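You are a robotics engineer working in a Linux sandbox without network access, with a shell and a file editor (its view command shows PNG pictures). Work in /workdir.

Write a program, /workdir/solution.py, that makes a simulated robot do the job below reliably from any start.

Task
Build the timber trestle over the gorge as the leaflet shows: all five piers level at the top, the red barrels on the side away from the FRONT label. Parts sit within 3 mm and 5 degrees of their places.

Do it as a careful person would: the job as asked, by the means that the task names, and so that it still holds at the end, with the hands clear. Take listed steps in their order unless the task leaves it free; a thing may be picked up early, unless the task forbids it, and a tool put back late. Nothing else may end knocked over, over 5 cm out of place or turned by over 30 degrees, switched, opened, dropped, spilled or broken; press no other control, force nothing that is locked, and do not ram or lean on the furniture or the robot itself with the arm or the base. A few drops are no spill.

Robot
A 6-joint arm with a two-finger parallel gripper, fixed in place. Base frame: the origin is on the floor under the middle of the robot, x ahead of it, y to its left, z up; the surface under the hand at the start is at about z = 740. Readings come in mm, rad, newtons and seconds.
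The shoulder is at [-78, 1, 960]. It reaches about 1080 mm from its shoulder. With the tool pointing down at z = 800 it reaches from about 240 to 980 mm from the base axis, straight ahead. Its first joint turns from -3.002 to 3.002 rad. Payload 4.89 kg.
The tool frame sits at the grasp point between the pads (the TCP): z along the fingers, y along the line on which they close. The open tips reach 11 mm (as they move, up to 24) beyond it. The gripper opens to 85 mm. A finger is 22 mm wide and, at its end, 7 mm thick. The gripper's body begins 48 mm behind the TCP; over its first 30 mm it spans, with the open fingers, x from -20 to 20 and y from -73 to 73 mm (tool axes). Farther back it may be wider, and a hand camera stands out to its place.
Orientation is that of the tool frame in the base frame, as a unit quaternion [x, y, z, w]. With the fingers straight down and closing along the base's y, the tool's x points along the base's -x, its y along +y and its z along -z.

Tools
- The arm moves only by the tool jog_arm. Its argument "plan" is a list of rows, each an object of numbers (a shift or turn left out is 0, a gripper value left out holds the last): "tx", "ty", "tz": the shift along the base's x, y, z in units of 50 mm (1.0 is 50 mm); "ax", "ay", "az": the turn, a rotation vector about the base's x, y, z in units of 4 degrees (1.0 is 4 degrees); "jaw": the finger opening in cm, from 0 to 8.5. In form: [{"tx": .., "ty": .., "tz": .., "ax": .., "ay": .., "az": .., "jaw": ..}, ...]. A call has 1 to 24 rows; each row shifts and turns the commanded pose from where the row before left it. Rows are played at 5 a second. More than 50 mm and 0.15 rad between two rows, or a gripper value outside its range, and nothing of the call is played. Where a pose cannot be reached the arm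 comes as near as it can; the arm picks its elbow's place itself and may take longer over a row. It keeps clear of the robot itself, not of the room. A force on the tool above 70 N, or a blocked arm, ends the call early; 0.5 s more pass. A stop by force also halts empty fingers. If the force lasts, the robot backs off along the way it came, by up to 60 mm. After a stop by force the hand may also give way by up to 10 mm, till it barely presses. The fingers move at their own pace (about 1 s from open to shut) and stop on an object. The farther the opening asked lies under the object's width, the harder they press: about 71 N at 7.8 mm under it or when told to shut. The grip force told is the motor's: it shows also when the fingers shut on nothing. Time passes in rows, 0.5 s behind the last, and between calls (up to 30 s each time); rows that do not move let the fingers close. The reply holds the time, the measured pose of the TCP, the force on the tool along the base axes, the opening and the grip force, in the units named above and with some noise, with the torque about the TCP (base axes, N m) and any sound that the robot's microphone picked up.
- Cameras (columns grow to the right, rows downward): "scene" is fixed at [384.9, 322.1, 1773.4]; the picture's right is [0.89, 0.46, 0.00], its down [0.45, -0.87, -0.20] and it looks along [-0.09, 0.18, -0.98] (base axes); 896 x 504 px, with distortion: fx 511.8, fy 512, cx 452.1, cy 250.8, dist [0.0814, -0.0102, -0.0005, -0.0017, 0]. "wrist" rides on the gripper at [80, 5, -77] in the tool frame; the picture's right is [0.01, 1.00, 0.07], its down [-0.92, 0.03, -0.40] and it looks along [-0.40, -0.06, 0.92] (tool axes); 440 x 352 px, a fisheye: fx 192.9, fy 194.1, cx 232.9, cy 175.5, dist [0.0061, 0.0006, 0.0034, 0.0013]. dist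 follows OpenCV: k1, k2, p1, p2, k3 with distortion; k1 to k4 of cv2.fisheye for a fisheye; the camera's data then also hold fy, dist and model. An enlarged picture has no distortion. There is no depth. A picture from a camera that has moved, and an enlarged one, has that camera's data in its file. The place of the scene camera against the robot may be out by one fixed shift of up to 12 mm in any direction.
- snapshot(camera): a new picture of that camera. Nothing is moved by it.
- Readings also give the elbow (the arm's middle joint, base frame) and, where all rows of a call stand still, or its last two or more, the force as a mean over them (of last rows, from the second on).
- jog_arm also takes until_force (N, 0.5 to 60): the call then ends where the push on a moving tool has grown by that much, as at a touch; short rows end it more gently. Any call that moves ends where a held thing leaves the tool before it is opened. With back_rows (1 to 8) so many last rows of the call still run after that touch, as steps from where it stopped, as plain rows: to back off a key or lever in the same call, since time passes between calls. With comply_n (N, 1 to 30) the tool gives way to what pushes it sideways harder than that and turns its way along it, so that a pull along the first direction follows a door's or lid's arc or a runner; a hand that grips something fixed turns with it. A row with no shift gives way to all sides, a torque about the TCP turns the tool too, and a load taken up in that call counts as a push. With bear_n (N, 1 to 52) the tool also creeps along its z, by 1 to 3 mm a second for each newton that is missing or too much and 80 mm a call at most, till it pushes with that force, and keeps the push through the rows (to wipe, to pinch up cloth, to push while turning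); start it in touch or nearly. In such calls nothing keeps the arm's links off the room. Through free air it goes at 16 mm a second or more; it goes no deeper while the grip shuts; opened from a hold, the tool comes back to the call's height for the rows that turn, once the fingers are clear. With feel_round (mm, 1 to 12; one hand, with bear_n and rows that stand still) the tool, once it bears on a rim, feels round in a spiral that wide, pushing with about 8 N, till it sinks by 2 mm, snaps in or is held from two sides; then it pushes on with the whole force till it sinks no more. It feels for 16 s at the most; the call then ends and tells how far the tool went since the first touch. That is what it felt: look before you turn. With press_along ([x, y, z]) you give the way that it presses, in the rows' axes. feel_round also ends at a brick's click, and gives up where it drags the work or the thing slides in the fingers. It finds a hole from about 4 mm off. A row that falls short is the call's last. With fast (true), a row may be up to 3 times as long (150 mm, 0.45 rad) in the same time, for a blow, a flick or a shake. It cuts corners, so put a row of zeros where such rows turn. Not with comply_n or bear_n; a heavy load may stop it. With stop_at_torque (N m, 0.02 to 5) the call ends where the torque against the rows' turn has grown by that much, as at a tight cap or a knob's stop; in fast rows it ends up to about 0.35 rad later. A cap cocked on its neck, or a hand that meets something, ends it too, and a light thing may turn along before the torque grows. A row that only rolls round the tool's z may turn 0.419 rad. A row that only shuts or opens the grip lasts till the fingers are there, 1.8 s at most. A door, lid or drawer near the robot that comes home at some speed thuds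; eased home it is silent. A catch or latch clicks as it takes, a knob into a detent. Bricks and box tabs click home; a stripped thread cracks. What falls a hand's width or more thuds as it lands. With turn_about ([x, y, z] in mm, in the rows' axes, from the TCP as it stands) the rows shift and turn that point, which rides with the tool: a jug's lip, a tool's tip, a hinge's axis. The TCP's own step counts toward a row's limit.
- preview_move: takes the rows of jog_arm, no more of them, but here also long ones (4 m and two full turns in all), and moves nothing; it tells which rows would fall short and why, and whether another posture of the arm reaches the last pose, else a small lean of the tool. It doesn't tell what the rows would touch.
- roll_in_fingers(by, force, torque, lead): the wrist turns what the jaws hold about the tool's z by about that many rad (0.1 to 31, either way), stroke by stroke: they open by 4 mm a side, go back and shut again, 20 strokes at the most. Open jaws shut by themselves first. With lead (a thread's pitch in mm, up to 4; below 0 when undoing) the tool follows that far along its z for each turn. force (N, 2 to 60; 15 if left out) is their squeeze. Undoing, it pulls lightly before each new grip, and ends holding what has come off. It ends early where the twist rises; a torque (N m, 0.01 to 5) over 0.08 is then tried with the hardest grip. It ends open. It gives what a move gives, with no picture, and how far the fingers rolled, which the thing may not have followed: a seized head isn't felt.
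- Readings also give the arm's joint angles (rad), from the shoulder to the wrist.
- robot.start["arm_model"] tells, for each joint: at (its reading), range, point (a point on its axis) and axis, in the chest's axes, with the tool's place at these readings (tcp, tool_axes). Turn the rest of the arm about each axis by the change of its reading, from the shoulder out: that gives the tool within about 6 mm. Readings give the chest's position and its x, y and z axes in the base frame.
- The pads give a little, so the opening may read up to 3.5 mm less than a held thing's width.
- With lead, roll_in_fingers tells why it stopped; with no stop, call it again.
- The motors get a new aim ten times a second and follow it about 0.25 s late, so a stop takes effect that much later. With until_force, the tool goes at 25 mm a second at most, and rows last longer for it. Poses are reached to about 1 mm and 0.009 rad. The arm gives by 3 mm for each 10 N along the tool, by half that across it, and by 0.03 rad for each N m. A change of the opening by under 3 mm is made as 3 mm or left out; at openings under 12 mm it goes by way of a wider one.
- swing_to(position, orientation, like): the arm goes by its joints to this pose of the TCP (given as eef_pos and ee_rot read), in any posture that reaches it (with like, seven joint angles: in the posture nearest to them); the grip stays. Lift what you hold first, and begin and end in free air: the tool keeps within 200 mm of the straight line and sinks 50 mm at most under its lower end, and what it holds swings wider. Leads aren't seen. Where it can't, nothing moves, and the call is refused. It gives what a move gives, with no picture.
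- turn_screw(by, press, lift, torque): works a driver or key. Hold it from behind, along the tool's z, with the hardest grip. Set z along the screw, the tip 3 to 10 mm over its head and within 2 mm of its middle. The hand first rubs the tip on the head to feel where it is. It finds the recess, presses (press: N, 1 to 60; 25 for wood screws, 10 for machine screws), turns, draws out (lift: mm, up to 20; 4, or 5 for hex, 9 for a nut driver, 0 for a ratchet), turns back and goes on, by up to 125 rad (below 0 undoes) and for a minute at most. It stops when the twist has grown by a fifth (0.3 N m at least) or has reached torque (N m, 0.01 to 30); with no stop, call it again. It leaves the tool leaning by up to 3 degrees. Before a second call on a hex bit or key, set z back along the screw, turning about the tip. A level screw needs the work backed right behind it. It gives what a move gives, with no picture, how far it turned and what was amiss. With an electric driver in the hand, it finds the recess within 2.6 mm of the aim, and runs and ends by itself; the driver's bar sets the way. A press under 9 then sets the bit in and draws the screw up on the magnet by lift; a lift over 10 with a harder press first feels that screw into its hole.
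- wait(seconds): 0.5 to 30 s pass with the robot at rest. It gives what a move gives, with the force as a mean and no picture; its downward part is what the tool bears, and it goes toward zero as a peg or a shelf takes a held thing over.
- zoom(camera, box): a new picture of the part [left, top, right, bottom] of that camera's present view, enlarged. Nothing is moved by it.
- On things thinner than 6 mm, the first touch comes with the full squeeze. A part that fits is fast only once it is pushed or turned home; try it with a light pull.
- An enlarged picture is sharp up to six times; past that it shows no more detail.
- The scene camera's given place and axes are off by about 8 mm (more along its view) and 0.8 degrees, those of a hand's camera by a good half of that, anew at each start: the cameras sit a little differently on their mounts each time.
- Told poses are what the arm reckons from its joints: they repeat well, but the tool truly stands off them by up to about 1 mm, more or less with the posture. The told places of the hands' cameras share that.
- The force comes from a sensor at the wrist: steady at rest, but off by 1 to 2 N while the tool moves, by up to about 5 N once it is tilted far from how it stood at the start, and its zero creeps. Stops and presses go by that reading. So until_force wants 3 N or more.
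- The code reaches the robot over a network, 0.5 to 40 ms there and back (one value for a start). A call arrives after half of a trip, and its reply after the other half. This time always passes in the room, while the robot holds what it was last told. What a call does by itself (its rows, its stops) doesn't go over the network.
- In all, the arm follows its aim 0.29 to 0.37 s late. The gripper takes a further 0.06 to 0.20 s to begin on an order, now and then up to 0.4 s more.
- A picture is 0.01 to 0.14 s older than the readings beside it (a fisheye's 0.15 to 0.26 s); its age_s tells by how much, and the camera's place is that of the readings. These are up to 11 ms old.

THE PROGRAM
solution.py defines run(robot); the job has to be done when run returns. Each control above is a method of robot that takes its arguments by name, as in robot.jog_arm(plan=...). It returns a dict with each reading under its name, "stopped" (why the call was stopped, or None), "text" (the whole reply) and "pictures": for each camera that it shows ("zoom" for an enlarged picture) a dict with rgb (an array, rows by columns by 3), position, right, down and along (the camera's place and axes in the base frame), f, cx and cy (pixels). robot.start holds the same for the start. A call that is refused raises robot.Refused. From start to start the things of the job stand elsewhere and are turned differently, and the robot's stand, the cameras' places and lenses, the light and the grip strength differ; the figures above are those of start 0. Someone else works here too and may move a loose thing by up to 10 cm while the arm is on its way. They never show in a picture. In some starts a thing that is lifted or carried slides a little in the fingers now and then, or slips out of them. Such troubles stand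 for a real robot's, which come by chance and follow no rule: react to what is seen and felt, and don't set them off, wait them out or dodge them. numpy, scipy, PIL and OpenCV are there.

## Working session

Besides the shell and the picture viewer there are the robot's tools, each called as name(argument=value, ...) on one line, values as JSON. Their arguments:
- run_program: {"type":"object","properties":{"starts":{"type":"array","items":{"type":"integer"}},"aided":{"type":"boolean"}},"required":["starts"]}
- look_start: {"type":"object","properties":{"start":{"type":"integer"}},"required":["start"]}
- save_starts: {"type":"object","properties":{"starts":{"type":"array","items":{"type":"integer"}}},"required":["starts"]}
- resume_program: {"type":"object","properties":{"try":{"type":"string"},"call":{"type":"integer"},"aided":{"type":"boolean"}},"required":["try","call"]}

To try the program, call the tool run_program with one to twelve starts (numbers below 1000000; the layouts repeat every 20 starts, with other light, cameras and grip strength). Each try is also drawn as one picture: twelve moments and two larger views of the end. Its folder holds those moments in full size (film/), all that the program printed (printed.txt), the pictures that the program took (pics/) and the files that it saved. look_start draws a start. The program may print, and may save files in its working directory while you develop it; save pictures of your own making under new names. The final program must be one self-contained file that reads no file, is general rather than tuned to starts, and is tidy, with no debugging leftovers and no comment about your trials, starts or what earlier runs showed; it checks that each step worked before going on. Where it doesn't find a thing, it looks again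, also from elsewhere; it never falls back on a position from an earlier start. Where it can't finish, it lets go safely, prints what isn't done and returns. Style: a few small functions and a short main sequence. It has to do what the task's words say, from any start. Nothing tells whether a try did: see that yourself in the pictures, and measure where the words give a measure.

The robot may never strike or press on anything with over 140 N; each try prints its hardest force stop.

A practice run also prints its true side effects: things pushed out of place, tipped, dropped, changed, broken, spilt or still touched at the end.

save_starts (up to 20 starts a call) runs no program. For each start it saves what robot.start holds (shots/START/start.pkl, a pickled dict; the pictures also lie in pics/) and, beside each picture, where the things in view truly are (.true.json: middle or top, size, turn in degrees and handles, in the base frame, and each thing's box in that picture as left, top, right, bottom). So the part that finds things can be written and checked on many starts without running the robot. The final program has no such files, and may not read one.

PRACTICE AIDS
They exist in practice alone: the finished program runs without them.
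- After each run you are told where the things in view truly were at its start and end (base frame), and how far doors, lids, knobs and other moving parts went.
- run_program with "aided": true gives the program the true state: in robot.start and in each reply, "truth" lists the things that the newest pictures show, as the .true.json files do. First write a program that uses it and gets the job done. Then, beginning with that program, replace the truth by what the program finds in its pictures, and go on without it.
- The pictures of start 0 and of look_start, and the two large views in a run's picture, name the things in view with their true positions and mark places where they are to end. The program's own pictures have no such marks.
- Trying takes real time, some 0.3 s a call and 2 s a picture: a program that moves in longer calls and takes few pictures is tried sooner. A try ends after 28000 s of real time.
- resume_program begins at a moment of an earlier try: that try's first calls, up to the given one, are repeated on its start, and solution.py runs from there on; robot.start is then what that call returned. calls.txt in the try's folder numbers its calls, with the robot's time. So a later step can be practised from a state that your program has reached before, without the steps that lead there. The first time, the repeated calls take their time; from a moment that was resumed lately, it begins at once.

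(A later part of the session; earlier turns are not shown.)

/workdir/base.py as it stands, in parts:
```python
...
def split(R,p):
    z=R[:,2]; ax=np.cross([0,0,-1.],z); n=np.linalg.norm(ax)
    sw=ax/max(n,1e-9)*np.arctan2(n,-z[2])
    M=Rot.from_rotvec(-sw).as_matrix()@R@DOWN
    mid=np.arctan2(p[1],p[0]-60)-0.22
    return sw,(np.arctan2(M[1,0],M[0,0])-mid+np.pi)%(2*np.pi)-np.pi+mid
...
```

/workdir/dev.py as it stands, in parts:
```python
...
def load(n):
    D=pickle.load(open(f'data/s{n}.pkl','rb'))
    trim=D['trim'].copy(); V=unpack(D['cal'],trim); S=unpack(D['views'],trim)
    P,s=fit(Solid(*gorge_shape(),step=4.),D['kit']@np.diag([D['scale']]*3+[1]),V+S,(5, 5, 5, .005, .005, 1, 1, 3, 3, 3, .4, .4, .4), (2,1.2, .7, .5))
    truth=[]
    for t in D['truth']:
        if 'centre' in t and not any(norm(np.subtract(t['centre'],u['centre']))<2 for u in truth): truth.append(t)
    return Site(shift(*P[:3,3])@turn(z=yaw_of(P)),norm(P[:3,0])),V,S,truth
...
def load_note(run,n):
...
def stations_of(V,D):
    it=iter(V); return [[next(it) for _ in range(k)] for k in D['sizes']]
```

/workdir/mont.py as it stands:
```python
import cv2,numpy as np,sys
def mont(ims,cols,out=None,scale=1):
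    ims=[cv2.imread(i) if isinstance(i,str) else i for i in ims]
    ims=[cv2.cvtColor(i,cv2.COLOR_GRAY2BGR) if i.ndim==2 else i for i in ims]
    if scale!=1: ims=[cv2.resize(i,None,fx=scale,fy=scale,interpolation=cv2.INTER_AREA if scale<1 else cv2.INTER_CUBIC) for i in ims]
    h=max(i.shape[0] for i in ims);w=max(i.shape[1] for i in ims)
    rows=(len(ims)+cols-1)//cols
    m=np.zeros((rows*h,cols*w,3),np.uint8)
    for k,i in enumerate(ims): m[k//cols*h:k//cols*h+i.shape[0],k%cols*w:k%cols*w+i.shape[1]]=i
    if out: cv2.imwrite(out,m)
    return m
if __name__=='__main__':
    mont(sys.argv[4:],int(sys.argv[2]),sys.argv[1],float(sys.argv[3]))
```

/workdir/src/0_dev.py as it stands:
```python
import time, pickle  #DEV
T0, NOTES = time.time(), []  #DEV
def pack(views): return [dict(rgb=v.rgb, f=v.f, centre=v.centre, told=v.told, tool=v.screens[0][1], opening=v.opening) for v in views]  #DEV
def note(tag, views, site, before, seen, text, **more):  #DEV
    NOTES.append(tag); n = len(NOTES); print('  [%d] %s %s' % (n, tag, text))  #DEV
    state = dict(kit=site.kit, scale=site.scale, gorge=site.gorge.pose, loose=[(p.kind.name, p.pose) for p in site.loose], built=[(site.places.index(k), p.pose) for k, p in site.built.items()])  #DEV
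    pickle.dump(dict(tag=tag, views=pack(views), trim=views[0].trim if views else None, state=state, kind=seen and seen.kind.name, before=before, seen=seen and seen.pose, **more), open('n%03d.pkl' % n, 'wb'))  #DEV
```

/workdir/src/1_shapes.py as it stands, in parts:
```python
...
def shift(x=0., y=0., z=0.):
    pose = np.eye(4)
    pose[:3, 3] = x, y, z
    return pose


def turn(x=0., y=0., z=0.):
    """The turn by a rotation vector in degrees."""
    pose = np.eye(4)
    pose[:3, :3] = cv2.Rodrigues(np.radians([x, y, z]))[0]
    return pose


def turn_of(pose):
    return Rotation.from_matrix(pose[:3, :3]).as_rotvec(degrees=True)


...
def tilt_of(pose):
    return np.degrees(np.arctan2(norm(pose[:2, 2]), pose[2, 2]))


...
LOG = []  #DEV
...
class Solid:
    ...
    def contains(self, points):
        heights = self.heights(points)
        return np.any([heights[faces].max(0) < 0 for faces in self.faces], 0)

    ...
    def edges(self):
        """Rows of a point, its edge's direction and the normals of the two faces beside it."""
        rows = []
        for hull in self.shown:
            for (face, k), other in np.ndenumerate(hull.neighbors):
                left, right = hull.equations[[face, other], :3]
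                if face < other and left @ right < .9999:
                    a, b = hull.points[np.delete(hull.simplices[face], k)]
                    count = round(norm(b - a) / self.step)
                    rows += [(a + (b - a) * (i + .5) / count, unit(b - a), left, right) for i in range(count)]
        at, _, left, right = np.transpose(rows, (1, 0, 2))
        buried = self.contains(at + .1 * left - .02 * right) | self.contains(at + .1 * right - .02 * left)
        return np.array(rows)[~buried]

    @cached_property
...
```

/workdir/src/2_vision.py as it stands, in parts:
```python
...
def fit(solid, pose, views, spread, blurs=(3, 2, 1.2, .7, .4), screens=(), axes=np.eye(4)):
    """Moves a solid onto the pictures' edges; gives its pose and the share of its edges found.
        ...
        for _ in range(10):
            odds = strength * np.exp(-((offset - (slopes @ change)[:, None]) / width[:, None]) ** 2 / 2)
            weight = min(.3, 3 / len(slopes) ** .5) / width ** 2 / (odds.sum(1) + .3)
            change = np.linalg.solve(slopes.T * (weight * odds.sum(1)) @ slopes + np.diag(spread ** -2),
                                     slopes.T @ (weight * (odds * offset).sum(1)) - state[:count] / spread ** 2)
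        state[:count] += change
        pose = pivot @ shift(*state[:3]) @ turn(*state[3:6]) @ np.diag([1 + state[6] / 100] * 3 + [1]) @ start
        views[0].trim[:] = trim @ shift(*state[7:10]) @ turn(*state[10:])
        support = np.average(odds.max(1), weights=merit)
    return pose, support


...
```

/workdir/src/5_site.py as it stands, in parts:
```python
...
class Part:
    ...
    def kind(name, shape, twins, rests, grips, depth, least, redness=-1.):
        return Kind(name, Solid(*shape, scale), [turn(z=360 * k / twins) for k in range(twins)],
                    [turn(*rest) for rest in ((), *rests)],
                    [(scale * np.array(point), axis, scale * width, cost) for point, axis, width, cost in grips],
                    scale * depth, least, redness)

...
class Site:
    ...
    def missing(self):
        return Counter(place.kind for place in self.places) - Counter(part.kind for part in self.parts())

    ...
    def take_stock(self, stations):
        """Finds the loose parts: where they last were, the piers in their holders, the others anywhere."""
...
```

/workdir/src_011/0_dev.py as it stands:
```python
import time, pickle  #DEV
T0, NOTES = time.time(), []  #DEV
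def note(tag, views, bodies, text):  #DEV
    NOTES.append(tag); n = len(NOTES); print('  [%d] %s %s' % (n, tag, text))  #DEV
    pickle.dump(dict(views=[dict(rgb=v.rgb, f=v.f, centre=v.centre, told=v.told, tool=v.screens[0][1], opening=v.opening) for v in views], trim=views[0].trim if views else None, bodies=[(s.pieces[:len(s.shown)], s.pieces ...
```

View /workdir/v/a.png

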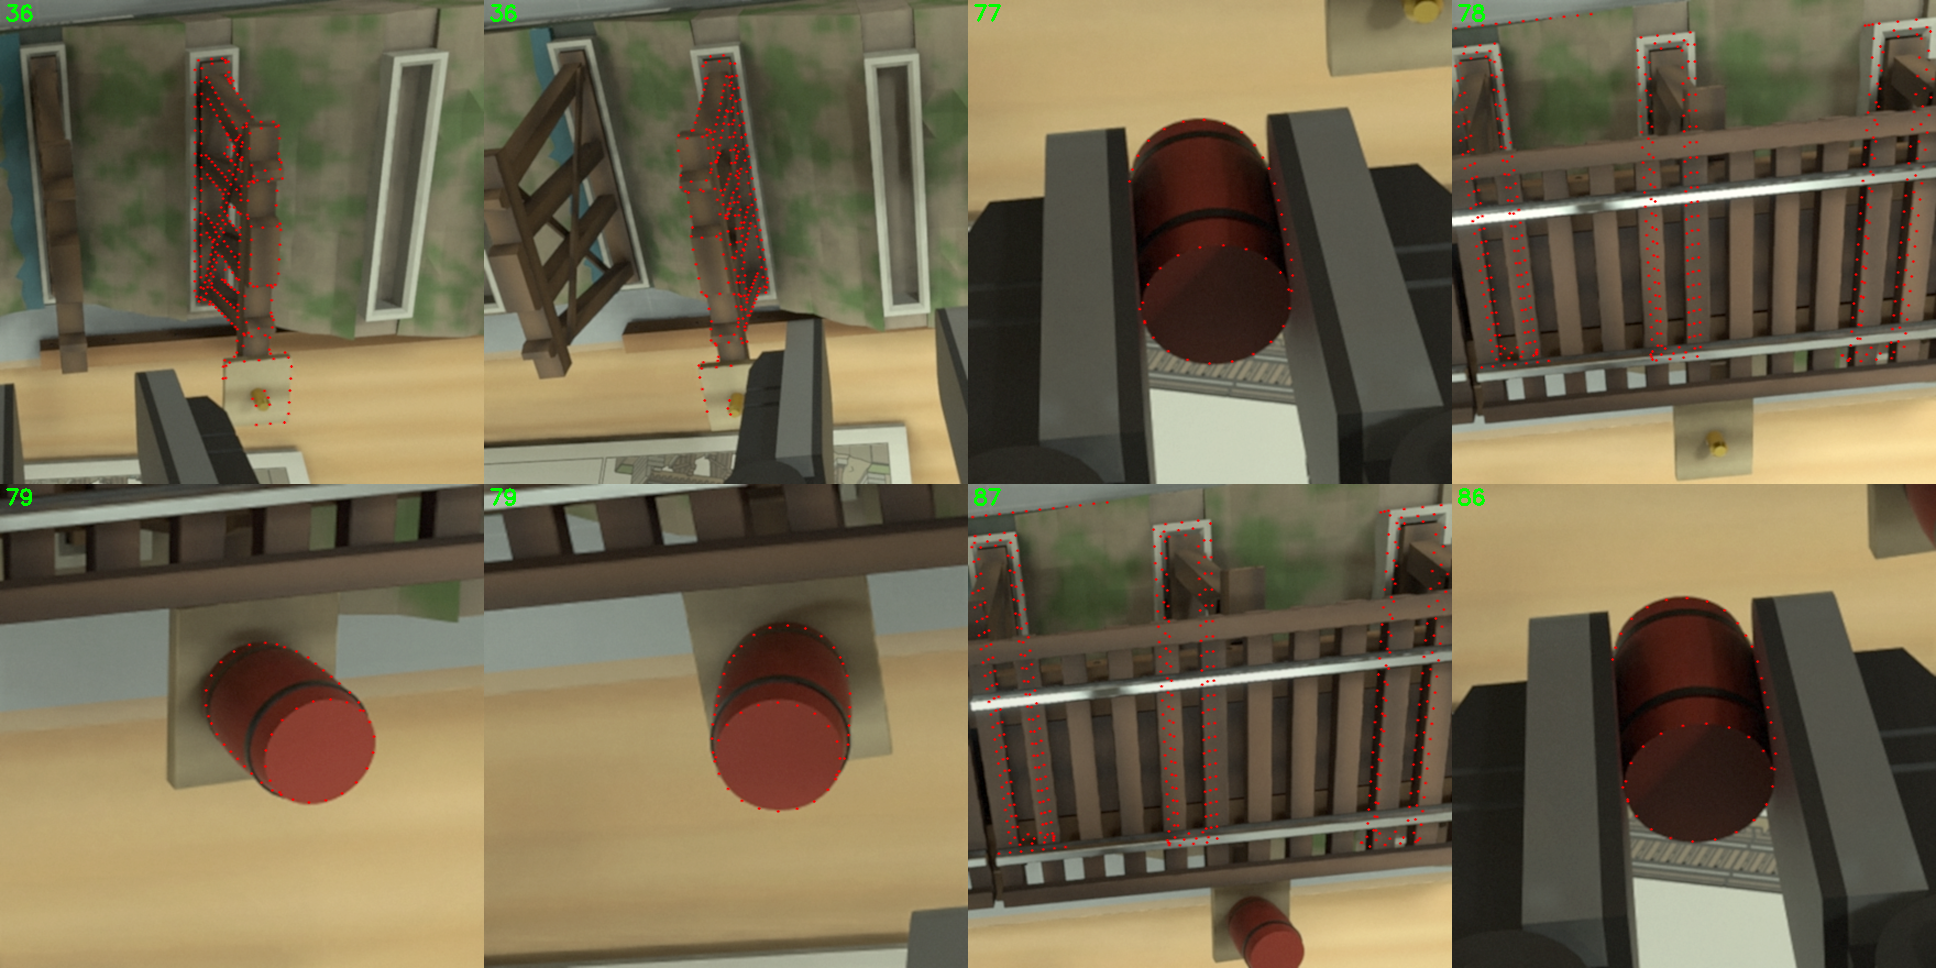

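```bash
cd /workdir && for r in 21 24 27 39; do grep -hE "held|down:" runs/013_start$r/printed.txt | sed -E 's/.*score ([0-9.]+)\/([0-9.]+) slid/\2/; s/  hover: off (\[[^]]*\]).*down: off \[[^]]* ([-0-9.]+) *\] \[.*/\1 z\2/' | tr -s ' ' | paste - - | paste - - ; echo; done; grep -h "\] gorge" runs/013_start{21,24,27,32}/printed.txt | sed -E 's/.*score //; s/off //' | tr -s ' ' | paste - - - - 
```

```text
0.46 [-0.1 -0.2 -0.2] [-0. -0.1 -0. ]	[0.8 1. ] z7.7	0.50 [-0.3 -0. -0.2] [0.2 0. 0. ]	[0.2 0.5] z0.
0.76 [ 0. -0.2 -0.4] [ 0. 0.1 -0. ]	[0.3 0.2] z-0.1	0.71 [ 0.1 -0.3 -0.3] [ 0.2 -0.6 -0.1]	[0.4 0.6] z0.3
0.56 [-0.5 0.1 0.4] [-0.2 -0.1 0.1]	[0.4 0.3] z0.4	0.59 [ 0.8 -0.3 -0.5] [0.3 0.2 0. ]	[1. 0.5] z-0.
0.53 [-0.9 -0.6 0.7] [ 0.7 -0.7 -0.1]	[0.3 0.5] z-0.2	0.52 [ 0.5 0. -0.6] [ 0. -0.3 0.1]	[0.3 0.2] z0.1
0.83 [ 0.2 0. -0.5] [ 0.5 0. -0.1]	[0.5 0.7] z0.5	0.80 [-0.1 -0.3 -1. ] [ 0.5 0.3 -0.1]	[0.7 1.9] z0.2
0.78 [-0.5 0.1 5.9] [-0. -0.1 -0. ]	[1.1 0.7] z0.	0.74 [ 0. -0.1 0. ] [ 0.3 0.1 -0.1]	[0.7 0.6] z0.3
0.78 [-0.7 0.1 0.6] [-0.1 0.4 0. ]	[0.3 0.5] z-0.6	0.74 [ 0.4 -0.1 -0. ] [-0.1 -0.1 0. ]	[0.2 0.2] z-0.3

0.51 [-0.2 -0.3 -0.5] [-0.4 -0. -0. ]	[0.3 0.3] z-0.2	0.67 [ 0.5 -0.9 -0.1] [ 0. 0.2 -0.1]	[0.5 0.6] z0.1
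0.75 [ 0. -0.8 -0.3] [ 0.2 -0.6 -0.1]	[0.4 0.6] z0.7	0.61 [-0.4 -0.4 0.1] [-0.4 -0.3 -0.1]	[0.5 0.7] z0.
0.62 [ 0.1 -0. -0.5] [-0.5 -0. 0. ]	[0.6 0.2] z-0.2	0.54 [-0.2 -0.6 -0.7] [-0.6 -0.3 -0.1]	[0.2 0.4] z-0.5
0.55 [ 0.3 -0.6 -0.8] [-0.3 -0.1 -0.2]	[0.3 0.1] z0.2	0.81 [-1.3 -0.5 -1.1] [-0.2 0.3 -0.1]	[0.8 1.2] z-0.6
0.77 [-0.2 -0.9 -0.9] [-0.3 -0.3 -0. ]	[0.4 0.1] z0.1	0.75 [ 0.4 -0.6 -1.2] [ 0.3 0.5 -0.1]	[0.9 0.7] z-0.
0.76 [ 0.3 -1.3 -0. ] [ 0.2 -0. 0.2]	[0.1 0.1] z-0.2	0.75 [-2.3 -0.5 2.1] [-0.2 -2.8 0. ]	[0.5 0.9] z4.7
0.77 [-0.2 -0. 0. ] [-0. -0.5 0. ]	[0.6 0.6] z-2.	0.75 [ 0.5 -0.7 -1.6] [-0.1 -0.1 0. ]	[0.2 0.5] z0.9

0.52 [ 0.1 0.4 -0.8] [-0.5 -0.4 -0. ]	[0.3 0.5] z-0.7	0.59 [-0.7 -0. 0.9] [0. 0.3 0.1]	[0.8 0.2] z-0.1
0.50 [ 0.2 -0. -0.6] [-0.2 0.4 0. ]	[0.4 0.8] z0.2	0.54 [ 0.3 -0.1 -0.3] [-0.2 0.1 -0.1]	[1. 0.4] z-0.4
0.53 [ 0.8 0.9 -1.7] [-0.7 0.2 -0. ]	[0.7 0.5] z0.	0.45 [-1.2 1.2 0.1] [-1.4 -0.5 -0.7]	[0.4 0.6] z-0.7
0.52 [-0.7 -0.1 0.7] [-0.2 -0.3 -0.2]	[0.2 0.5] z0.7	0.73 [ 0.1 -0.2 -0.4] [-0.1 0.9 -0. ]	[0.5 0.5] z0.9
0.78 [-0.2 0. -3.4] [-0. -0.3 0.1]	[0.7 0.8] z-0.2	0.71 [ 0.5 -0.1 -1.1] [ 0.1 0.2 -0.1]	[0.7 0.8] z0.4
0.73 [ 0.7 -0.2 -1. ] [ 0.2 0.1 -0.2]	[0.5 0.7] z-0.1	0.74 [ 0.1 -0.2 0. ] [-0.2 0. -0. ]	[0.6 0.6] z-0.6
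0.73 [ 0.4 0. -1.4] [-0.2 0.1 -0. ]	[0.1 0.7] z-0.2	

0.48 [-1. 0.2 1.4] [-0. -0.1 -0.3]	[0.3 0.4] z-0.7	0.76 [-0.5 0.2 0.7] [-0.1 0.1 -0.1]	[0.4 0.5] z0.5
0.78 [-0.2 0. 0.4] [ 0.2 -0.1 0. ]	[0.5 0.6] z-0.	0.55 [-1.2 0.6 0.8] [-0.3 -0.4 0.1]	[0.8 0.3] z-0.5
0.57 [-0.2 0.7 -0.8] [-0.6 -0.1 0. ]	[1.2 0.2] z0.1	0.48 [ 0.4 0. -0.7] [ 0.3 0.2 -0.3]	[0.1 0.4] z-0.8
0.54 [-0.7 0.1 1.2] [-0.4 0.1 0.2]	[0.2 0.8] z-0.2	0.77 [-1. 0.2 -0.2] [ 0. -0.1 0.1]	[0.4 0.9] z0.1
0.79 [-0.2 -0.1 -0.2] [-0. 0. -0.]	[0.3 0.4] z0.1	0.74 [ 0.3 0.3 -0.2] [-0.3 0.4 0.1]	[0.7 0.2] z-0.1
0.74 [0.1 0.1 0.4] [ 0.3 -0.1 0.2]	[0.8 0.8] z-0.3	0.87 [-0.9 -0. -0.9] [-0. -0.2 -0. ]	[0.7 0.7] z5.8
0.85 [ 0.4 -0.1 0.1] [ 0. -0. -0.]	[0.3 0.1] z0.1	0.84 [ 0.6 0.1 -1.2] [-0.1 0.3 -0. ]	[0.8 0.5] z6.5
0.81 [-0. 0. -0.3] [-0.1 -0.2 0. ]	[0.3 0.8] z-0.1	

0.72 [ 0.1 0.2 -0.1] -0.06	0.73 [-0.2 -0.2 0.2] 0.02	0.70 [ 0.1 0.2 -0.3] 0.00	0.76 [-0.8 -0.3 -0. ] -0.01
0.76 [ 0. 0.4 -0. ] -0.01	0.62 [-0.5 -0.1 0.1] -0.03	0.79 [0.2 0.5 0.1] 0.14	0.70 [ 1.1 -0.3 -0.5] 0.25
0.68 [0.1 0.3 0.4] -0.34	0.64 [-0.2 -0.2 0.2] -0.07	0.64 [-0.4 0.5 0. ] 0.06	0.66 [ 0.6 -0.2 -0.1] 0.06
0.68 [-0. 0.1 -0.2] -0.08	0.59 [-0.2 -0.1 0.4] -0.08	0.66 [-0.6 0.2 -0.2] 0.08	0.76 [ 0.5 -0.7 -0.1] -0.00
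0.72 [ 0.3 -0.1 -0.2] -0.00	0.72 [-0.3 -0.1 0.2] 0.04	0.74 [-0. 0. -0.1] -0.02	0.76 [ 0.3 -0.2 -0.2] 0.05
0.76 [0.2 0.2 0.2] -0.11	0.46 [-0.2 0.1 -0.1] 0.08	0.78 [-0.2 0.2 -0.2] -0.03	0.76 [0. 0.2 0.2] -0.04
0.73 [ 0.4 0.2 -0.1] -0.07	0.72 [-0.1 0.2 0.1] -0.07	0.63 [-0.2 0.2 0.1] 0.22	0.72 [0.5 0. 0.4] 0.01
0.70 [-0. -0.2 0.3] -0.05	0.57 [-0.2 -0.3 -0.3] 0.04	0.76 [-0.2 0.4 -0.6] -0.17	0.62 [-0.2 1.1 -0.2] 0.10
0.73 [ 0.5 0.1 -0.1] 0.07	0.68 [ 0.1 -0.5 0.7] 0.02	0.68 [ 0.4 0.1 -0.6] -0.01	0.59 [-0.4 0. 0.5] -0.01
0.63 [ 0.1 -0.2 0.1] 0.01	0.69 [ 1. 0.7 -0.2] 0.04	0.67 [-1. -0.4 -0.3] -0.05	0.60 [-0.1 -0.3 0.2] -0.08
0.60 [ 0.2 0.1 -0. ] 0.06	0.74 [-0.6 1. 0.3] 0.05	0.75 [ 0.3 0.4 -0.2] 0.02	0.74 [-0.5 -0.6 0.1] -0.05
0.67 [ 0.2 0.6 -0. ] 0.02	0.73 [-0.2 -0. 0.3] 0.12	0.75 [ 0.4 0.2 -0.2] -0.12	0.77 [-0.2 -0.7 0.2] 0.01
0.71 [ 0. 0.3 -0.3] -0.06	0.67 [0.5 0.1 0. ] 0.07	0.65 [ 0.1 -0.3 -0.1] -0.05	0.72 [ 0. -0.2 -0.2] -0.07
0.71 [-0.1 0.1 0.2] 0.17	0.74 [-0. 0.1 0.1] 0.01	0.63 [-0.2 -0.3 0.2] -0.01	0.62 [ 0.3 0.1 -0.5] 0.01
0.71 [-0. 0.1 -0.2] -0.00	0.69 [ 0.4 0.2 -0.1] -0.08	0.71 [-0.6 0.4 0.2] 0.06	0.65 [ 0.3 0. -0.1] 0.03
0.61 [ 0.1 -0.4 0.7] -0.07	0.61 [-0.3 0.3 -0.7] 0.05	0.57 [ 0.2 -0.2 0.3] 0.01	0.56 [0.2 0.3 0.1] 0.02
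0.59 [-0.4 -0. -0.3] -0.11	0.60 [ 0.1 -0. -0.6] -0.03	0.56 [0.2 0.4 0. ] 0.09	0.57 [0. 0.1 0.3] 0.12
0.62 [-0.1 0.5 0.4] -0.08	0.62 [-0.1 0.1 0.1] -0.01	0.64 [ 0. -0.5 -0. ] 0.05	0.62 [0.2 0.4 0.1] -0.00
0.58 [-0.5 -0. -0.3] 0.02	0.57 [0.5 0.3 0.1] -0.01	0.66 [ 0.4 -0.7 0.2] -0.05	0.71 [ 0. 0.7 -0.1] 0.08
0.63 [-0.1 -0.8 0. ] 0.29	0.66 [-0.6 0.2 -0.2] -0.34	0.61 [ 0.4 -0.1 0.1] -0.01	0.68 [ 0.7 -0.2 0. ] 0.02
0.68 [-0.2 -0.1 -0. ] 0.10	0.65 [ 0.1 -0.1 0.1] -0.04	0.61 [0.6 1.2 0.1] -0.35	0.58 [-0.2 -0.8 -0.2] 0.29
0.68 [-0.4 0. -0.2] 0.01	0.65 [-0.3 0.3 -0.2] 0.04	0.72 [ 0.5 -0.1 0.3] -0.07	0.65 [-0.1 -0.7 0.4] 0.06
0.65 [-0.2 -0.2 -0.2] 0.01	0.66 [0.2 0. 0.2] -0.01	0.66 [-0.1 0.1 -0.1] 0.04	0.68 [-0.2 0. 0.1] -0.03
0.63 [ 0.3 0. -0.6] 0.01	0.60 [-0.1 -0.1 0.4] 0.00	0.60 [0.1 0.3 0.1] 0.02	0.61 [-0.1 -0.1 -0.1] 0.03
0.58 [ 0.1 0.3 -0.3] -0.02	0.58 [-0.1 -0.1 -0.2] -0.08	0.57 [-0.1 0.1 0.1] 0.03	0.64 [-0. 0.6 0.4] -0.11
0.70 [-0.2 -0.4 0.1] 0.10	0.61 [ 0.3 -0.3 -0.2] -0.07	0.60 [ 0. -0.4 0.1] -0.01	0.65 [ 0.1 0.1 -0.1] 0.04
0.63 [-0.5 0. -0.3] -0.02	0.61 [0.5 0.3 0.2] 0.09	0.68 [-0.2 -0.1 0.2] 0.05	0.72 [-0.4 -0.1 -0.2] -0.05
0.65 [ 0.6 -0.9 0. ] -0.09	0.63 [-0.1 -0. 0. ] 0.02	0.66 [ 0.3 -0.1 -0.1] 0.01	0.64 [-0.1 0.3 -0. ] -0.02
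0.65 [-0.1 0. 0. ] 0.03	0.61 [0. 0.1 0. ] 0.01	0.64 [-0.3 -0.1 -0. ] 0.01	0.61 [0.2 0.1 0.1] 0.00
```

```bash
cd /workdir && python3 - <<'E'
def sub(f,a,b):
    s=open(f).read(); assert s.count(a)==1,(f,a,s.count(a)); open(f,'w').write(s.replace(a,b))
sub('src/1_shapes.py','''        at, _, left, right = np.transpose(rows, (1, 0, 2))
        buried = self.contains(at + .1 * left - .02 * right) | self.contains(at + .1 * right - .02 * left)
        return np.array(rows)[~buried]
''','''        rows = np.array(rows)
        at, _, left, right = rows.transpose(1, 0, 2)
        covered = np.c_[self.contains(at + .1 * left - .02 * right), self.contains(at + .1 * right - .02 * left)]
        nook = (covered.sum(1) == 1) & self.contains(at + np.where(covered[:, :1], .4 * left + right, left + .4 * right))
        nook &= OPT['nook']  #DEV
        rows[:, 2:][covered] *= -1
        return rows[nook | ~covered.any(1)]
''')
sub('src/2_vision.py','''        support = np.average(odds.max(1), weights=merit)''','''        if OPT['lever']: merit = np.einsum('ij,ij->i', slopes @ inv(slopes.T @ slopes + np.diag(spread ** -2)), slopes) ** OPT['lever']  #DEV
        support = np.average(odds.max(1), weights=merit)''')
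open('src/0_dev.py','a').write("OPT = dict(nook=False, lever=0)  #DEV\n")
E
cat > t9.py <<'E'
from dev import *
OPT.update(nook=bool(int(sys.argv[1])),lever=float(sys.argv[2]))
import re
out=[]
for run in sorted(glob.glob('runs/013*')):
    run=run[5:]; txt=open(f'runs/{run}/printed.txt').read()
    for n in map(int,re.findall(r'force \d+\n  \[(\d+)\] held',txt)):
        V,site,part,D=load_note(run,n)
        if 'pier' not in D['kind']: continue
        tool=V[0].screens[0][1]; tips=tool@shift(z=17); solid=part.kind.solid; R=[]
        for x,z,a in list(product((-1.5,0,1.5),(-6,-3,-1,1,3,6),(-1.5,-.5,.5,1.5)))+list(product((-6,6),(-3,3),(-20,-10,0,10,20))):
            p,s=fit(solid,tips@shift(x,0,z)@turn(y=a)@inv(tips)@D['before'],V,(1.5,.4,1.5,.5,1,.4),(.8,.5,.3,.3),axes=tool)
            R.append((s,(inv(tool)@(p-D['before']))[:3,3],turn_of(inv(tool)@p@inv(D['before'])@tool)))
        R.sort(key=lambda r:-r[0]); b=R[0]; c=next(r for r in R if abs(r[1]-b[1])[0]>1.2 or abs(r[1]-b[1])[2]>1.8)
        print(run[9:],n,'%.2f'%b[0],b[1].round(1),round(b[2][1],1),'| -%.2f'%(b[0]-c[0]),c[1][[0,2]].round(1),round(c[2][1]))
E
export OMP_NUM_THREADS=1 OPENBLAS_NUM_THREADS=1; (python3 t9.py 0 0 > o1.txt; python3 t9.py 1 0 > o2.txt) & (python3 t9.py 0 1 > o3.txt; python3 t9.py 1 1 > o4.txt); wait; paste o1.txt <(cut -d' ' -f3- o2.txt) <(cut -d' ' -f3- o4.txt) | tr -s ' '
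```

```text
0 3 0.49 [ 0.4 -0.4 -0.2] -0.0 | -0.01 [ 2.5 -0.9] 1	0.48 [ 0.4 -0.4 -0.1] -0.1 | -0.03 [ 1.4 -6.9] -1	0.49 [ 0.3 -0.4 0.3] 0.0 | -0.07 [ 1.4 -6.9] -1
0 18 0.54 [ 2. -0.6 -1.3] 0.8 | -0.00 [-1.2 0.8] 0	0.55 [-1.1 -0.6 0.6] -0.4 | -0.01 [ 2. -1.4] 1	0.52 [-1.1 -0.6 0.6] -0.4 | -0.03 [ 2.1 -1.5] 1
0 27 0.58 [-0.4 -1.4 1.4] -0.4 | -0.01 [ 2.4 -0.3] 1	0.57 [-0.4 -1.4 1.4] -0.4 | -0.01 [ 2.3 -0.1] 1	0.57 [-0.4 -1.4 1.4] -0.4 | -0.05 [ 2.3 -0.2] 1
0 32 0.51 [ 0.2 -0.5 -0.8] -0.1 | -0.01 [ 1.6 -2. ] 0	0.51 [ 0.2 -0.5 -0.7] 0.1 | -0.01 [ 1.5 -2. ] 0	0.47 [-0.9 -0.5 0.2] -0.6 | -0.01 [ 0.4 -0.9] 0
21 3 0.48 [-2.1 -0.3 0.9] -0.9 | -0.00 [-0.3 0. ] 0	0.47 [-0.1 -0.2 -0.1] -0.1 | -0.01 [-2. 1.1] -1	0.49 [-0.2 -0.2 0.2] 0.0 | -0.01 [-2. 1.1] -1
21 20 0.57 [-0.7 0.1 0.6] -0.1 | -0.03 [ 1.9 -1.3] 1	0.60 [-0.5 0.1 0.3] -0.0 | -0.03 [ 1.9 -1.4] 1	0.64 [-0.6 0.1 0.4] -0.0 | -0.06 [ 2.1 -1.5] 1
21 25 0.61 [ 0.7 -0.3 -0.3] 0.1 | -0.01 [ 2.9 -1.6] 1	0.61 [ 0.9 -0.3 -0.4] 0.3 | -0.02 [ 3. -1.8] 1	0.64 [ 0.8 -0.3 -0.3] 0.3 | -0.05 [ 3. -1.8] 1
21 30 0.53 [-1. -0.6 0.9] -0.7 | -0.06 [ 0.9 -0.4] 1	0.54 [-1. -0.5 0.8] -0.8 | -0.07 [ 0.7 -0.5] 0	0.58 [-1. -0.5 0.8] -0.8 | -0.11 [ 0.7 -0.5] 0
21 35 0.53 [ 0.3 0. -0.3] -0.3 | -0.02 [ 2.8 -1.9] 1	0.54 [ 0.2 0. -0.1] -0.2 | -0.05 [ 2.8 -2. ] 1	0.56 [ 0.2 0. -0.1] -0.2 | -0.09 [-1.3 0.4] -1
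24 3 0.53 [-0.4 -0.1 -0.2] -0.0 | -0.03 [ 1.8 -1.4] 1	0.49 [-0.2 -0.3 -0.6] -0.2 | -0.00 [-2.3 0.6] -1	0.47 [-0.2 -0.2 -0.5] -0.0 | -0.03 [ 2. -1.5] 1
24 18 0.62 [-0.8 -0.3 0.4] -0.4 | -0.03 [ 2.1 -1.5] 1	0.59 [-0.7 -0.3 0.2] -0.4 | -0.03 [ 1.7 -1.4] 1	0.60 [-0.7 -0.3 0.2] -0.4 | -0.05 [ 2. -1.6] 1
24 23 0.63 [-0.1 0.1 -0.4] -0.1 | -0.03 [ 2.2 -1.7] 1	0.63 [ 0. 0.1 -0.4] -0.1 | -0.05 [ 2.4 -1.8] 1	0.64 [ 0. 0.1 -0.4] -0.1 | -0.08 [ 2.4 -1.8] 1
24 28 0.54 [ 0.1 -0.6 -0.9] -0.3 | -0.03 [ 1.4 -1.7] 1	0.52 [-0.6 -0.6 -0.3] -0.5 | -0.04 [ 0.6 -1.3] 0	0.51 [-0.6 -0.6 -0.5] -0.6 | -0.07 [ 1.1 -1.6] 1
24 33 0.55 [ 0.5 -0.6 -0.8] 0.1 | -0.03 [ 1.8 -1.5] 1	0.54 [ 0.4 -0.6 -0.8] 0.0 | -0.04 [-1.2 0.3] -1	0.52 [ 0.4 -0.6 -0.8] 0.0 | -0.07 [-2.7 1.1] -1
27 3 0.52 [ 0.1 0.4 -0.9] -0.4 | -0.02 [-1.2 0. ] -1	0.53 [ 0.1 0.4 -0.9] -0.4 | -0.02 [-1.2 0.2] -1	0.47 [ 0.1 0.4 -0.9] -0.4 | -0.02 [ 2.6 -2.4] 0
27 18 0.56 [ 2.9 -0.1 -2.2] 1.2 | -0.01 [-0.4 0.3] 0	0.54 [ 0.5 -0.1 -0.6] 0.3 | -0.00 [ 2.8 -2.3] 1	0.50 [-0.3 -0.1 0.1] -0.1 | -0.01 [ 2.8 -2.3] 1
27 23 0.54 [ 0.8 0.8 -1.6] 0.3 | -0.03 [ 3.2 -3.4] 1	0.53 [ 0.8 0.8 -1.6] 0.4 | -0.02 [ 3.5 -3.5] 1	0.51 [ 0.8 0.8 -1.6] 0.4 | -0.03 [ 3.5 -3.5] 1
27 28 0.43 [-1.4 0.5 2.5] 0.8 | -0.02 [-1. -0.2] -1	0.43 [-1.1 0.6 0.1] -0.3 | -0.00 [-1.1 2.3] 1	0.41 [-1.3 0.6 0.3] -0.6 | -0.03 [-1.1 2.3] 1
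27 33 0.53 [-1.2 -0.1 0.9] -0.7 | -0.04 [ 1.5 -0.9] 1	0.52 [-1.3 -0.1 0.9] -0.8 | -0.04 [ 0.7 -0.6] 0	0.45 [-1.3 -0.1 0.9] -0.8 | -0.05 [-0.6 -1.8] -2
32 3 0.46 [-0.4 0.4 -1.4] -0.3 | -0.03 [ 2.1 -2.3] 1	0.44 [-0.3 0.4 -1.2] -0.1 | -0.03 [ 1.9 -2. ] 1	0.47 [-0.4 0.4 -0.9] 0.0 | -0.05 [ 1.9 -2. ] 1
32 22 0.50 [ 0.1 -0.7 0.5] 0.4 | -0.01 [ 1.6 -0.6] 1	0.50 [-0.6 -0.7 1.1] 0.1 | -0.02 [ 1.3 -0.4] 1	0.49 [-0.6 -0.7 1.1] 0.1 | -0.03 [-3.4 3.1] -1
32 34 0.58 [-0.9 -0. 0.3] -0.6 | -0.01 [ 0.5 -0.7] 0	0.55 [-0.3 -0. -0.1] -0.2 | -0.02 [-1.8 0.9] -1	0.53 [-0.3 -0. -0.1] -0.2 | -0.03 [-1.8 0.9] -1
32 39 0.55 [-0.6 0.2 -0.1] -0.2 | -0.02 [-2.3 1. ] -1	0.53 [-0.6 0.2 -0.1] -0.1 | -0.02 [-2.4 1. ] -1	0.53 [-0.6 0.2 -0.1] -0.1 | -0.03 [ 2.3 -2.1] 1
32 44 0.43 [-0.6 0.4 -0.9] -0.5 | -0.02 [ 0.9 -1.9] 1	0.42 [-0.6 0.5 -0.9] -0.4 | -0.02 [-2.1 0.5] -1	0.40 [-0.6 0.5 -0.9] -0.4 | -0.02 [ 0.8 -1.9] 1
32 49 0.54 [ 0.5 -0.3 -0.3] 0.6 | -0.03 [-1.3 0.7] -1	0.54 [ 0.1 -0.3 -0.4] 0.1 | -0.04 [-1.9 1. ] -1	0.47 [ 0.1 -0.3 -0.4] 0.1 | -0.02 [-3.4 2.2] -1
39 3 0.48 [-1. 0.2 1.3] -0.2 | -0.02 [0.9 0.5] 1	0.47 [-1. 0.1 1.6] -0.1 | -0.02 [0.9 0.3] 1	0.47 [-1. 0.1 1.6] -0.1 | -0.04 [0.9 0.3] 1
39 18 0.56 [-1.1 0.6 0.7] -0.4 | -0.05 [ 1.3 -0.8] 1	0.56 [-1.1 0.5 0.7] -0.4 | -0.05 [ 1.3 -0.9] 1	0.59 [-1.1 0.5 0.7] -0.4 | -0.08 [-3.7 2.5] -1
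39 23 0.57 [-0.2 0.7 -0.8] -0.1 | -0.04 [ 2. -2.1] 1	0.56 [-0.2 0.7 -0.8] -0.1 | -0.04 [ 1.9 -2.1] 1	0.61 [-0.2 0.7 -0.8] -0.1 | -0.07 [ 1.9 -2.1] 1
39 28 0.48 [ 0.4 0.1 -0.8] 0.1 | -0.05 [-1.1 0.4] -1	0.46 [ 0.4 0.1 -0.9] 0.1 | -0.04 [-1.2 0.3] -1	0.47 [ 0.4 0.1 -0.9] 0.1 | -0.05 [-1.3 0.5] -1
39 33 0.55 [-0.7 0.2 1.3] 0.2 | -0.07 [ 2.6 -1.1] 2	0.53 [-0.6 0.1 1.2] 0.2 | -0.08 [ 2.6 -1.1] 2	0.55 [-0.6 0.1 1.2] 0.2 | -0.12 [ 2.6 -1.1] 2
```

```bash
cd /workdir && cat t5.py; sed -i 's/OPT = dict(nook=False, lever=0)/OPT = dict(nook=True, lever=1)/' src/0_dev.py; ls data | head -50 | tr '\n' ' '; cat runs/013_start32/printed.txt | head -4 | cut -c1-900; ls runs/013_start32 | grep -v pkl
```

```text
from dev import *
from itertools import groupby
for n in map(int,sys.argv[1:]):
    site,V,S,truth=load(n); t=time.time(); LOG.clear()
    site.take_stock([list(g) for _,g in groupby(S,key=lambda v:tuple(v.told[:2,3].round(-1)))])
    print('== start',n,'%.0fs'%(time.time()-t),[k.name for k in site.missing()])
    print('  piers',' | '.join(report(p,truth)[:9] for p in site.loose if 'pier' in p.kind.name))
    for nm in('deck','stringer','abutment','barrel'):
        print('  '+nm[:4],' | '.join(report(p,truth) for p in [p for p in LOG if p.kind.name==nm][:3]),flush=True)
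    mont([draw(v,[p.body for p in site.loose],.75) for v in S],6,f'v/d{n}.png')
    pickle.dump((site.kit,site.scale,[(p.kind.name,p.pose) for p in site.loose]),open(f'data/p{n}.pkl','wb'))
p0.pkl p1.pkl p10.pkl p11.pkl p12.pkl p13.pkl p14.pkl p15.pkl p16.pkl p17.pkl p18.pkl p19.pkl p2.pkl p3.pkl p4.pkl p5.pkl p6.pkl p7.pkl p8.pkl p9.pkl s0.pkl s1.pkl s10.pkl s11.pkl s12.pkl s13.pkl s14.pkl s15.pkl s16.pkl s17.pkl s18.pkl s19.pkl s2.pkl s3.pkl s4.pkl s5.pkl s6.pkl s7.pkl s8.pkl s9.pkl spot 0 0.53357893
gorge support 0.6329502125536282
  [1] survey 
missing ['abutment'] [('tall pier', [228.0, 6.0, 39.0], 1, 0.44), ('tallest pier', [-229.0, -1.0, 43.0], 1, 0.42), ('medium pier', [-284.0, 6.0, 34.0], 0, 0.36), ('short pier', [-340.0, -1.0, 26.0], 1, 0.35), ('shortest pier', [283.0, 0.0, 19.0], 2, 0.32), ('deck', [116.0, -166.0, 5.0], 0, 0.54), ('deck', [-272.0, -101.0, 6.0], 0, 0.54), ('stringer', [10.0, -99.0, 4.0], 0, 0.61), ('stringer', [-151.0, 80.0, 5.0], 0, 0.55), ('abutment', [-8.0, -188.0, 22.0], 0, 0.44), ('barrel', [-335.0, -152.0, 9.0], 0, 0.74), ('barrel', [259.0, -73.0, 8.0], 0, 0.67)]
calls.txt
film
film.png
pics
printed.txt
solution.py
```

```bash
cd /workdir && cat > t5.py <<'E'
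from dev import *
from itertools import groupby
import os
OPT.update(eval(os.environ.get('OPT','{}')))
def truth_of(n): return [t for t in pickle.load(open(f'data/s{n%20}.pkl','rb'))['truth'] if 'centre' in t]
def ok(p,truth):
    nm=p.kind.name.split(); c=[t for t in truth if all(w in t['name'].split() for w in nm)]
    t=min(c,key=lambda t:norm((p.middle-t['centre'])[:2]))
    return norm((p.middle-t['centre'])[:2])<6 and abs(tilt_of(p.pose)-t['tilt'])<12
for a in sys.argv[1:]:
    if '_' in a:
        V,site,_,D=load_note(a,1); st=stations_of(V,D); truth=truth_of(int(a.split('start')[1]))
    else:
        site,V,S,truth=load(int(a)); st=[list(g) for _,g in groupby(S,key=lambda v:tuple(v.told[:2,3].round(-1)))]
    t=time.time(); LOG.clear(); site.take_stock(st)
    s='%s %.0fs '%(a[-7:],time.time()-t)
    for nm in('pier','deck','stringer','abutment','barrel'):
        P=[p for p in LOG if nm in p.kind.name]
        s+=' %s %s/%2.0f'%(nm[:4],' '.join('%2.0f'%(100*x) for x in sorted(p.score for p in P if ok(p,truth))[:2]),100*max([p.score for p in P if not ok(p,truth)],default=0))
    print(s,[k.name for k in site.missing()],[p.kind.name for p in site.loose if not ok(p,truth)],flush=True)
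    if '_' not in a: pickle.dump((site.kit,site.scale,[(p.kind.name,p.pose) for p in site.loose]),open(f'data/q{a}.pkl','wb'))
E
export OMP_NUM_THREADS=1 OPENBLAS_NUM_THREADS=1; python3 t5.py 013_start32 013_start27 0 1 2 3 4 5 6 7 8 9 > o1.txt 2>&1 & python3 t5.py 013_start21 013_start24 10 11 12 13 14 15 16 17 18 19 > o2.txt 2>&1; wait; cat o1.txt o2.txt
```

```text
start32 42s  pier 33 37/ 0 deck 51 53/ 0 stri 58 61/41 abut 42 42/ 0 barr 68 74/ 0 [] []
start27 42s  pier 34 37/ 0 deck 56 57/ 0 stri 64 64/39 abut 47 51/28 barr 76 83/ 0 [] []
0 43s  pier 44 47/ 0 deck 60 60/ 0 stri 67 68/40 abut 58 58/ 0 barr 85 87/ 0 [] []
1 41s  pier 42 46/ 0 deck 55 57/ 0 stri 66 69/38 abut 53 60/ 0 barr 81 84/ 0 [] []
2 38s  pier 36 39/ 0 deck 52 54/ 0 stri 60 66/44 abut 48 50/42 barr 65 74/ 0 [] []
3 44s  pier 39 43/ 0 deck 55 60/ 0 stri 66 67/39 abut 56 57/26 barr 76 88/ 0 [] []
4 37s  pier 39 44/ 0 deck 54 58/ 0 stri 60 69/48 abut 47 58/ 0 barr 79 87/ 0 [] []
5 44s  pier 37 41/ 0 deck 55 57/ 0 stri 56 64/34 abut 57 59/ 0 barr 76 82/ 0 [] []
6 51s  pier 40 41/ 0 deck 49 58/ 0 stri 69 71/42 abut 48 56/38 barr 81 82/ 0 [] []
7 46s  pier 44 44/ 0 deck 60 61/ 0 stri 69 71/43 abut 60 62/26 barr 81 91/ 0 [] []
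8 45s  pier 40 42/ 0 deck 49 59/ 0 stri 73 74/35 abut 54 61/ 0 barr 85 88/ 0 [] []
9 46s  pier 38 39/ 0 deck 56 58/ 0 stri 56 65/35 abut 53 55/ 0 barr 78 83/ 0 [] []
start21 40s  pier 42 45/ 0 deck 54 61/ 0 stri 61 64/38 abut 69 70/27 barr 79 84/ 0 [] []
start24 42s  pier 43 44/ 0 deck 56 57/ 0 stri 59 67/39 abut 55 64/26 barr 79 84/ 0 [] []
10 46s  pier 34 39/ 0 deck 56 59/ 0 stri 68 71/34 abut 43 52/27 barr 76 84/ 0 [] []
11 42s  pier 38 39/ 0 deck 60 61/ 0 stri 71 72/39 abut 55 62/ 0 barr 76 87/ 0 [] []
12 37s  pier 41 42/ 0 deck 56 59/ 0 stri 66 68/40 abut 52 55/29 barr 77 85/ 0 [] []
13 44s  pier 42 42/ 0 deck 55 59/ 0 stri 67 68/36 abut 49 56/28 barr 80 86/ 0 [] []
14 43s  pier 43 47/ 0 deck 54 60/ 0 stri 60 71/38 abut 61 64/ 0 barr 77 87/ 0 [] []
15 47s  pier 34 36/ 0 deck 56 58/ 0 stri 60 63/43 abut 49 52/26 barr 72 83/ 0 [] []
16 51s  pier 35 37/ 0 deck 56 56/ 0 stri 61 68/42 abut 46 56/ 0 barr 77 87/ 0 [] []
17 49s  pier 39 40/ 0 deck 58 60/ 0 stri 74 76/34 abut 62 64/35 barr 82 87/ 0 [] []
18 47s  pier 40 41/ 0 deck 58 63/ 0 stri 63 69/37 abut 57 58/ 0 barr 82 88/ 0 [] []
19 65s  pier 41 41/27 deck 56 56/ 0 stri 56 59/34 abut 51 61/25 barr 81 86/ 0 ['short pier'] []
```

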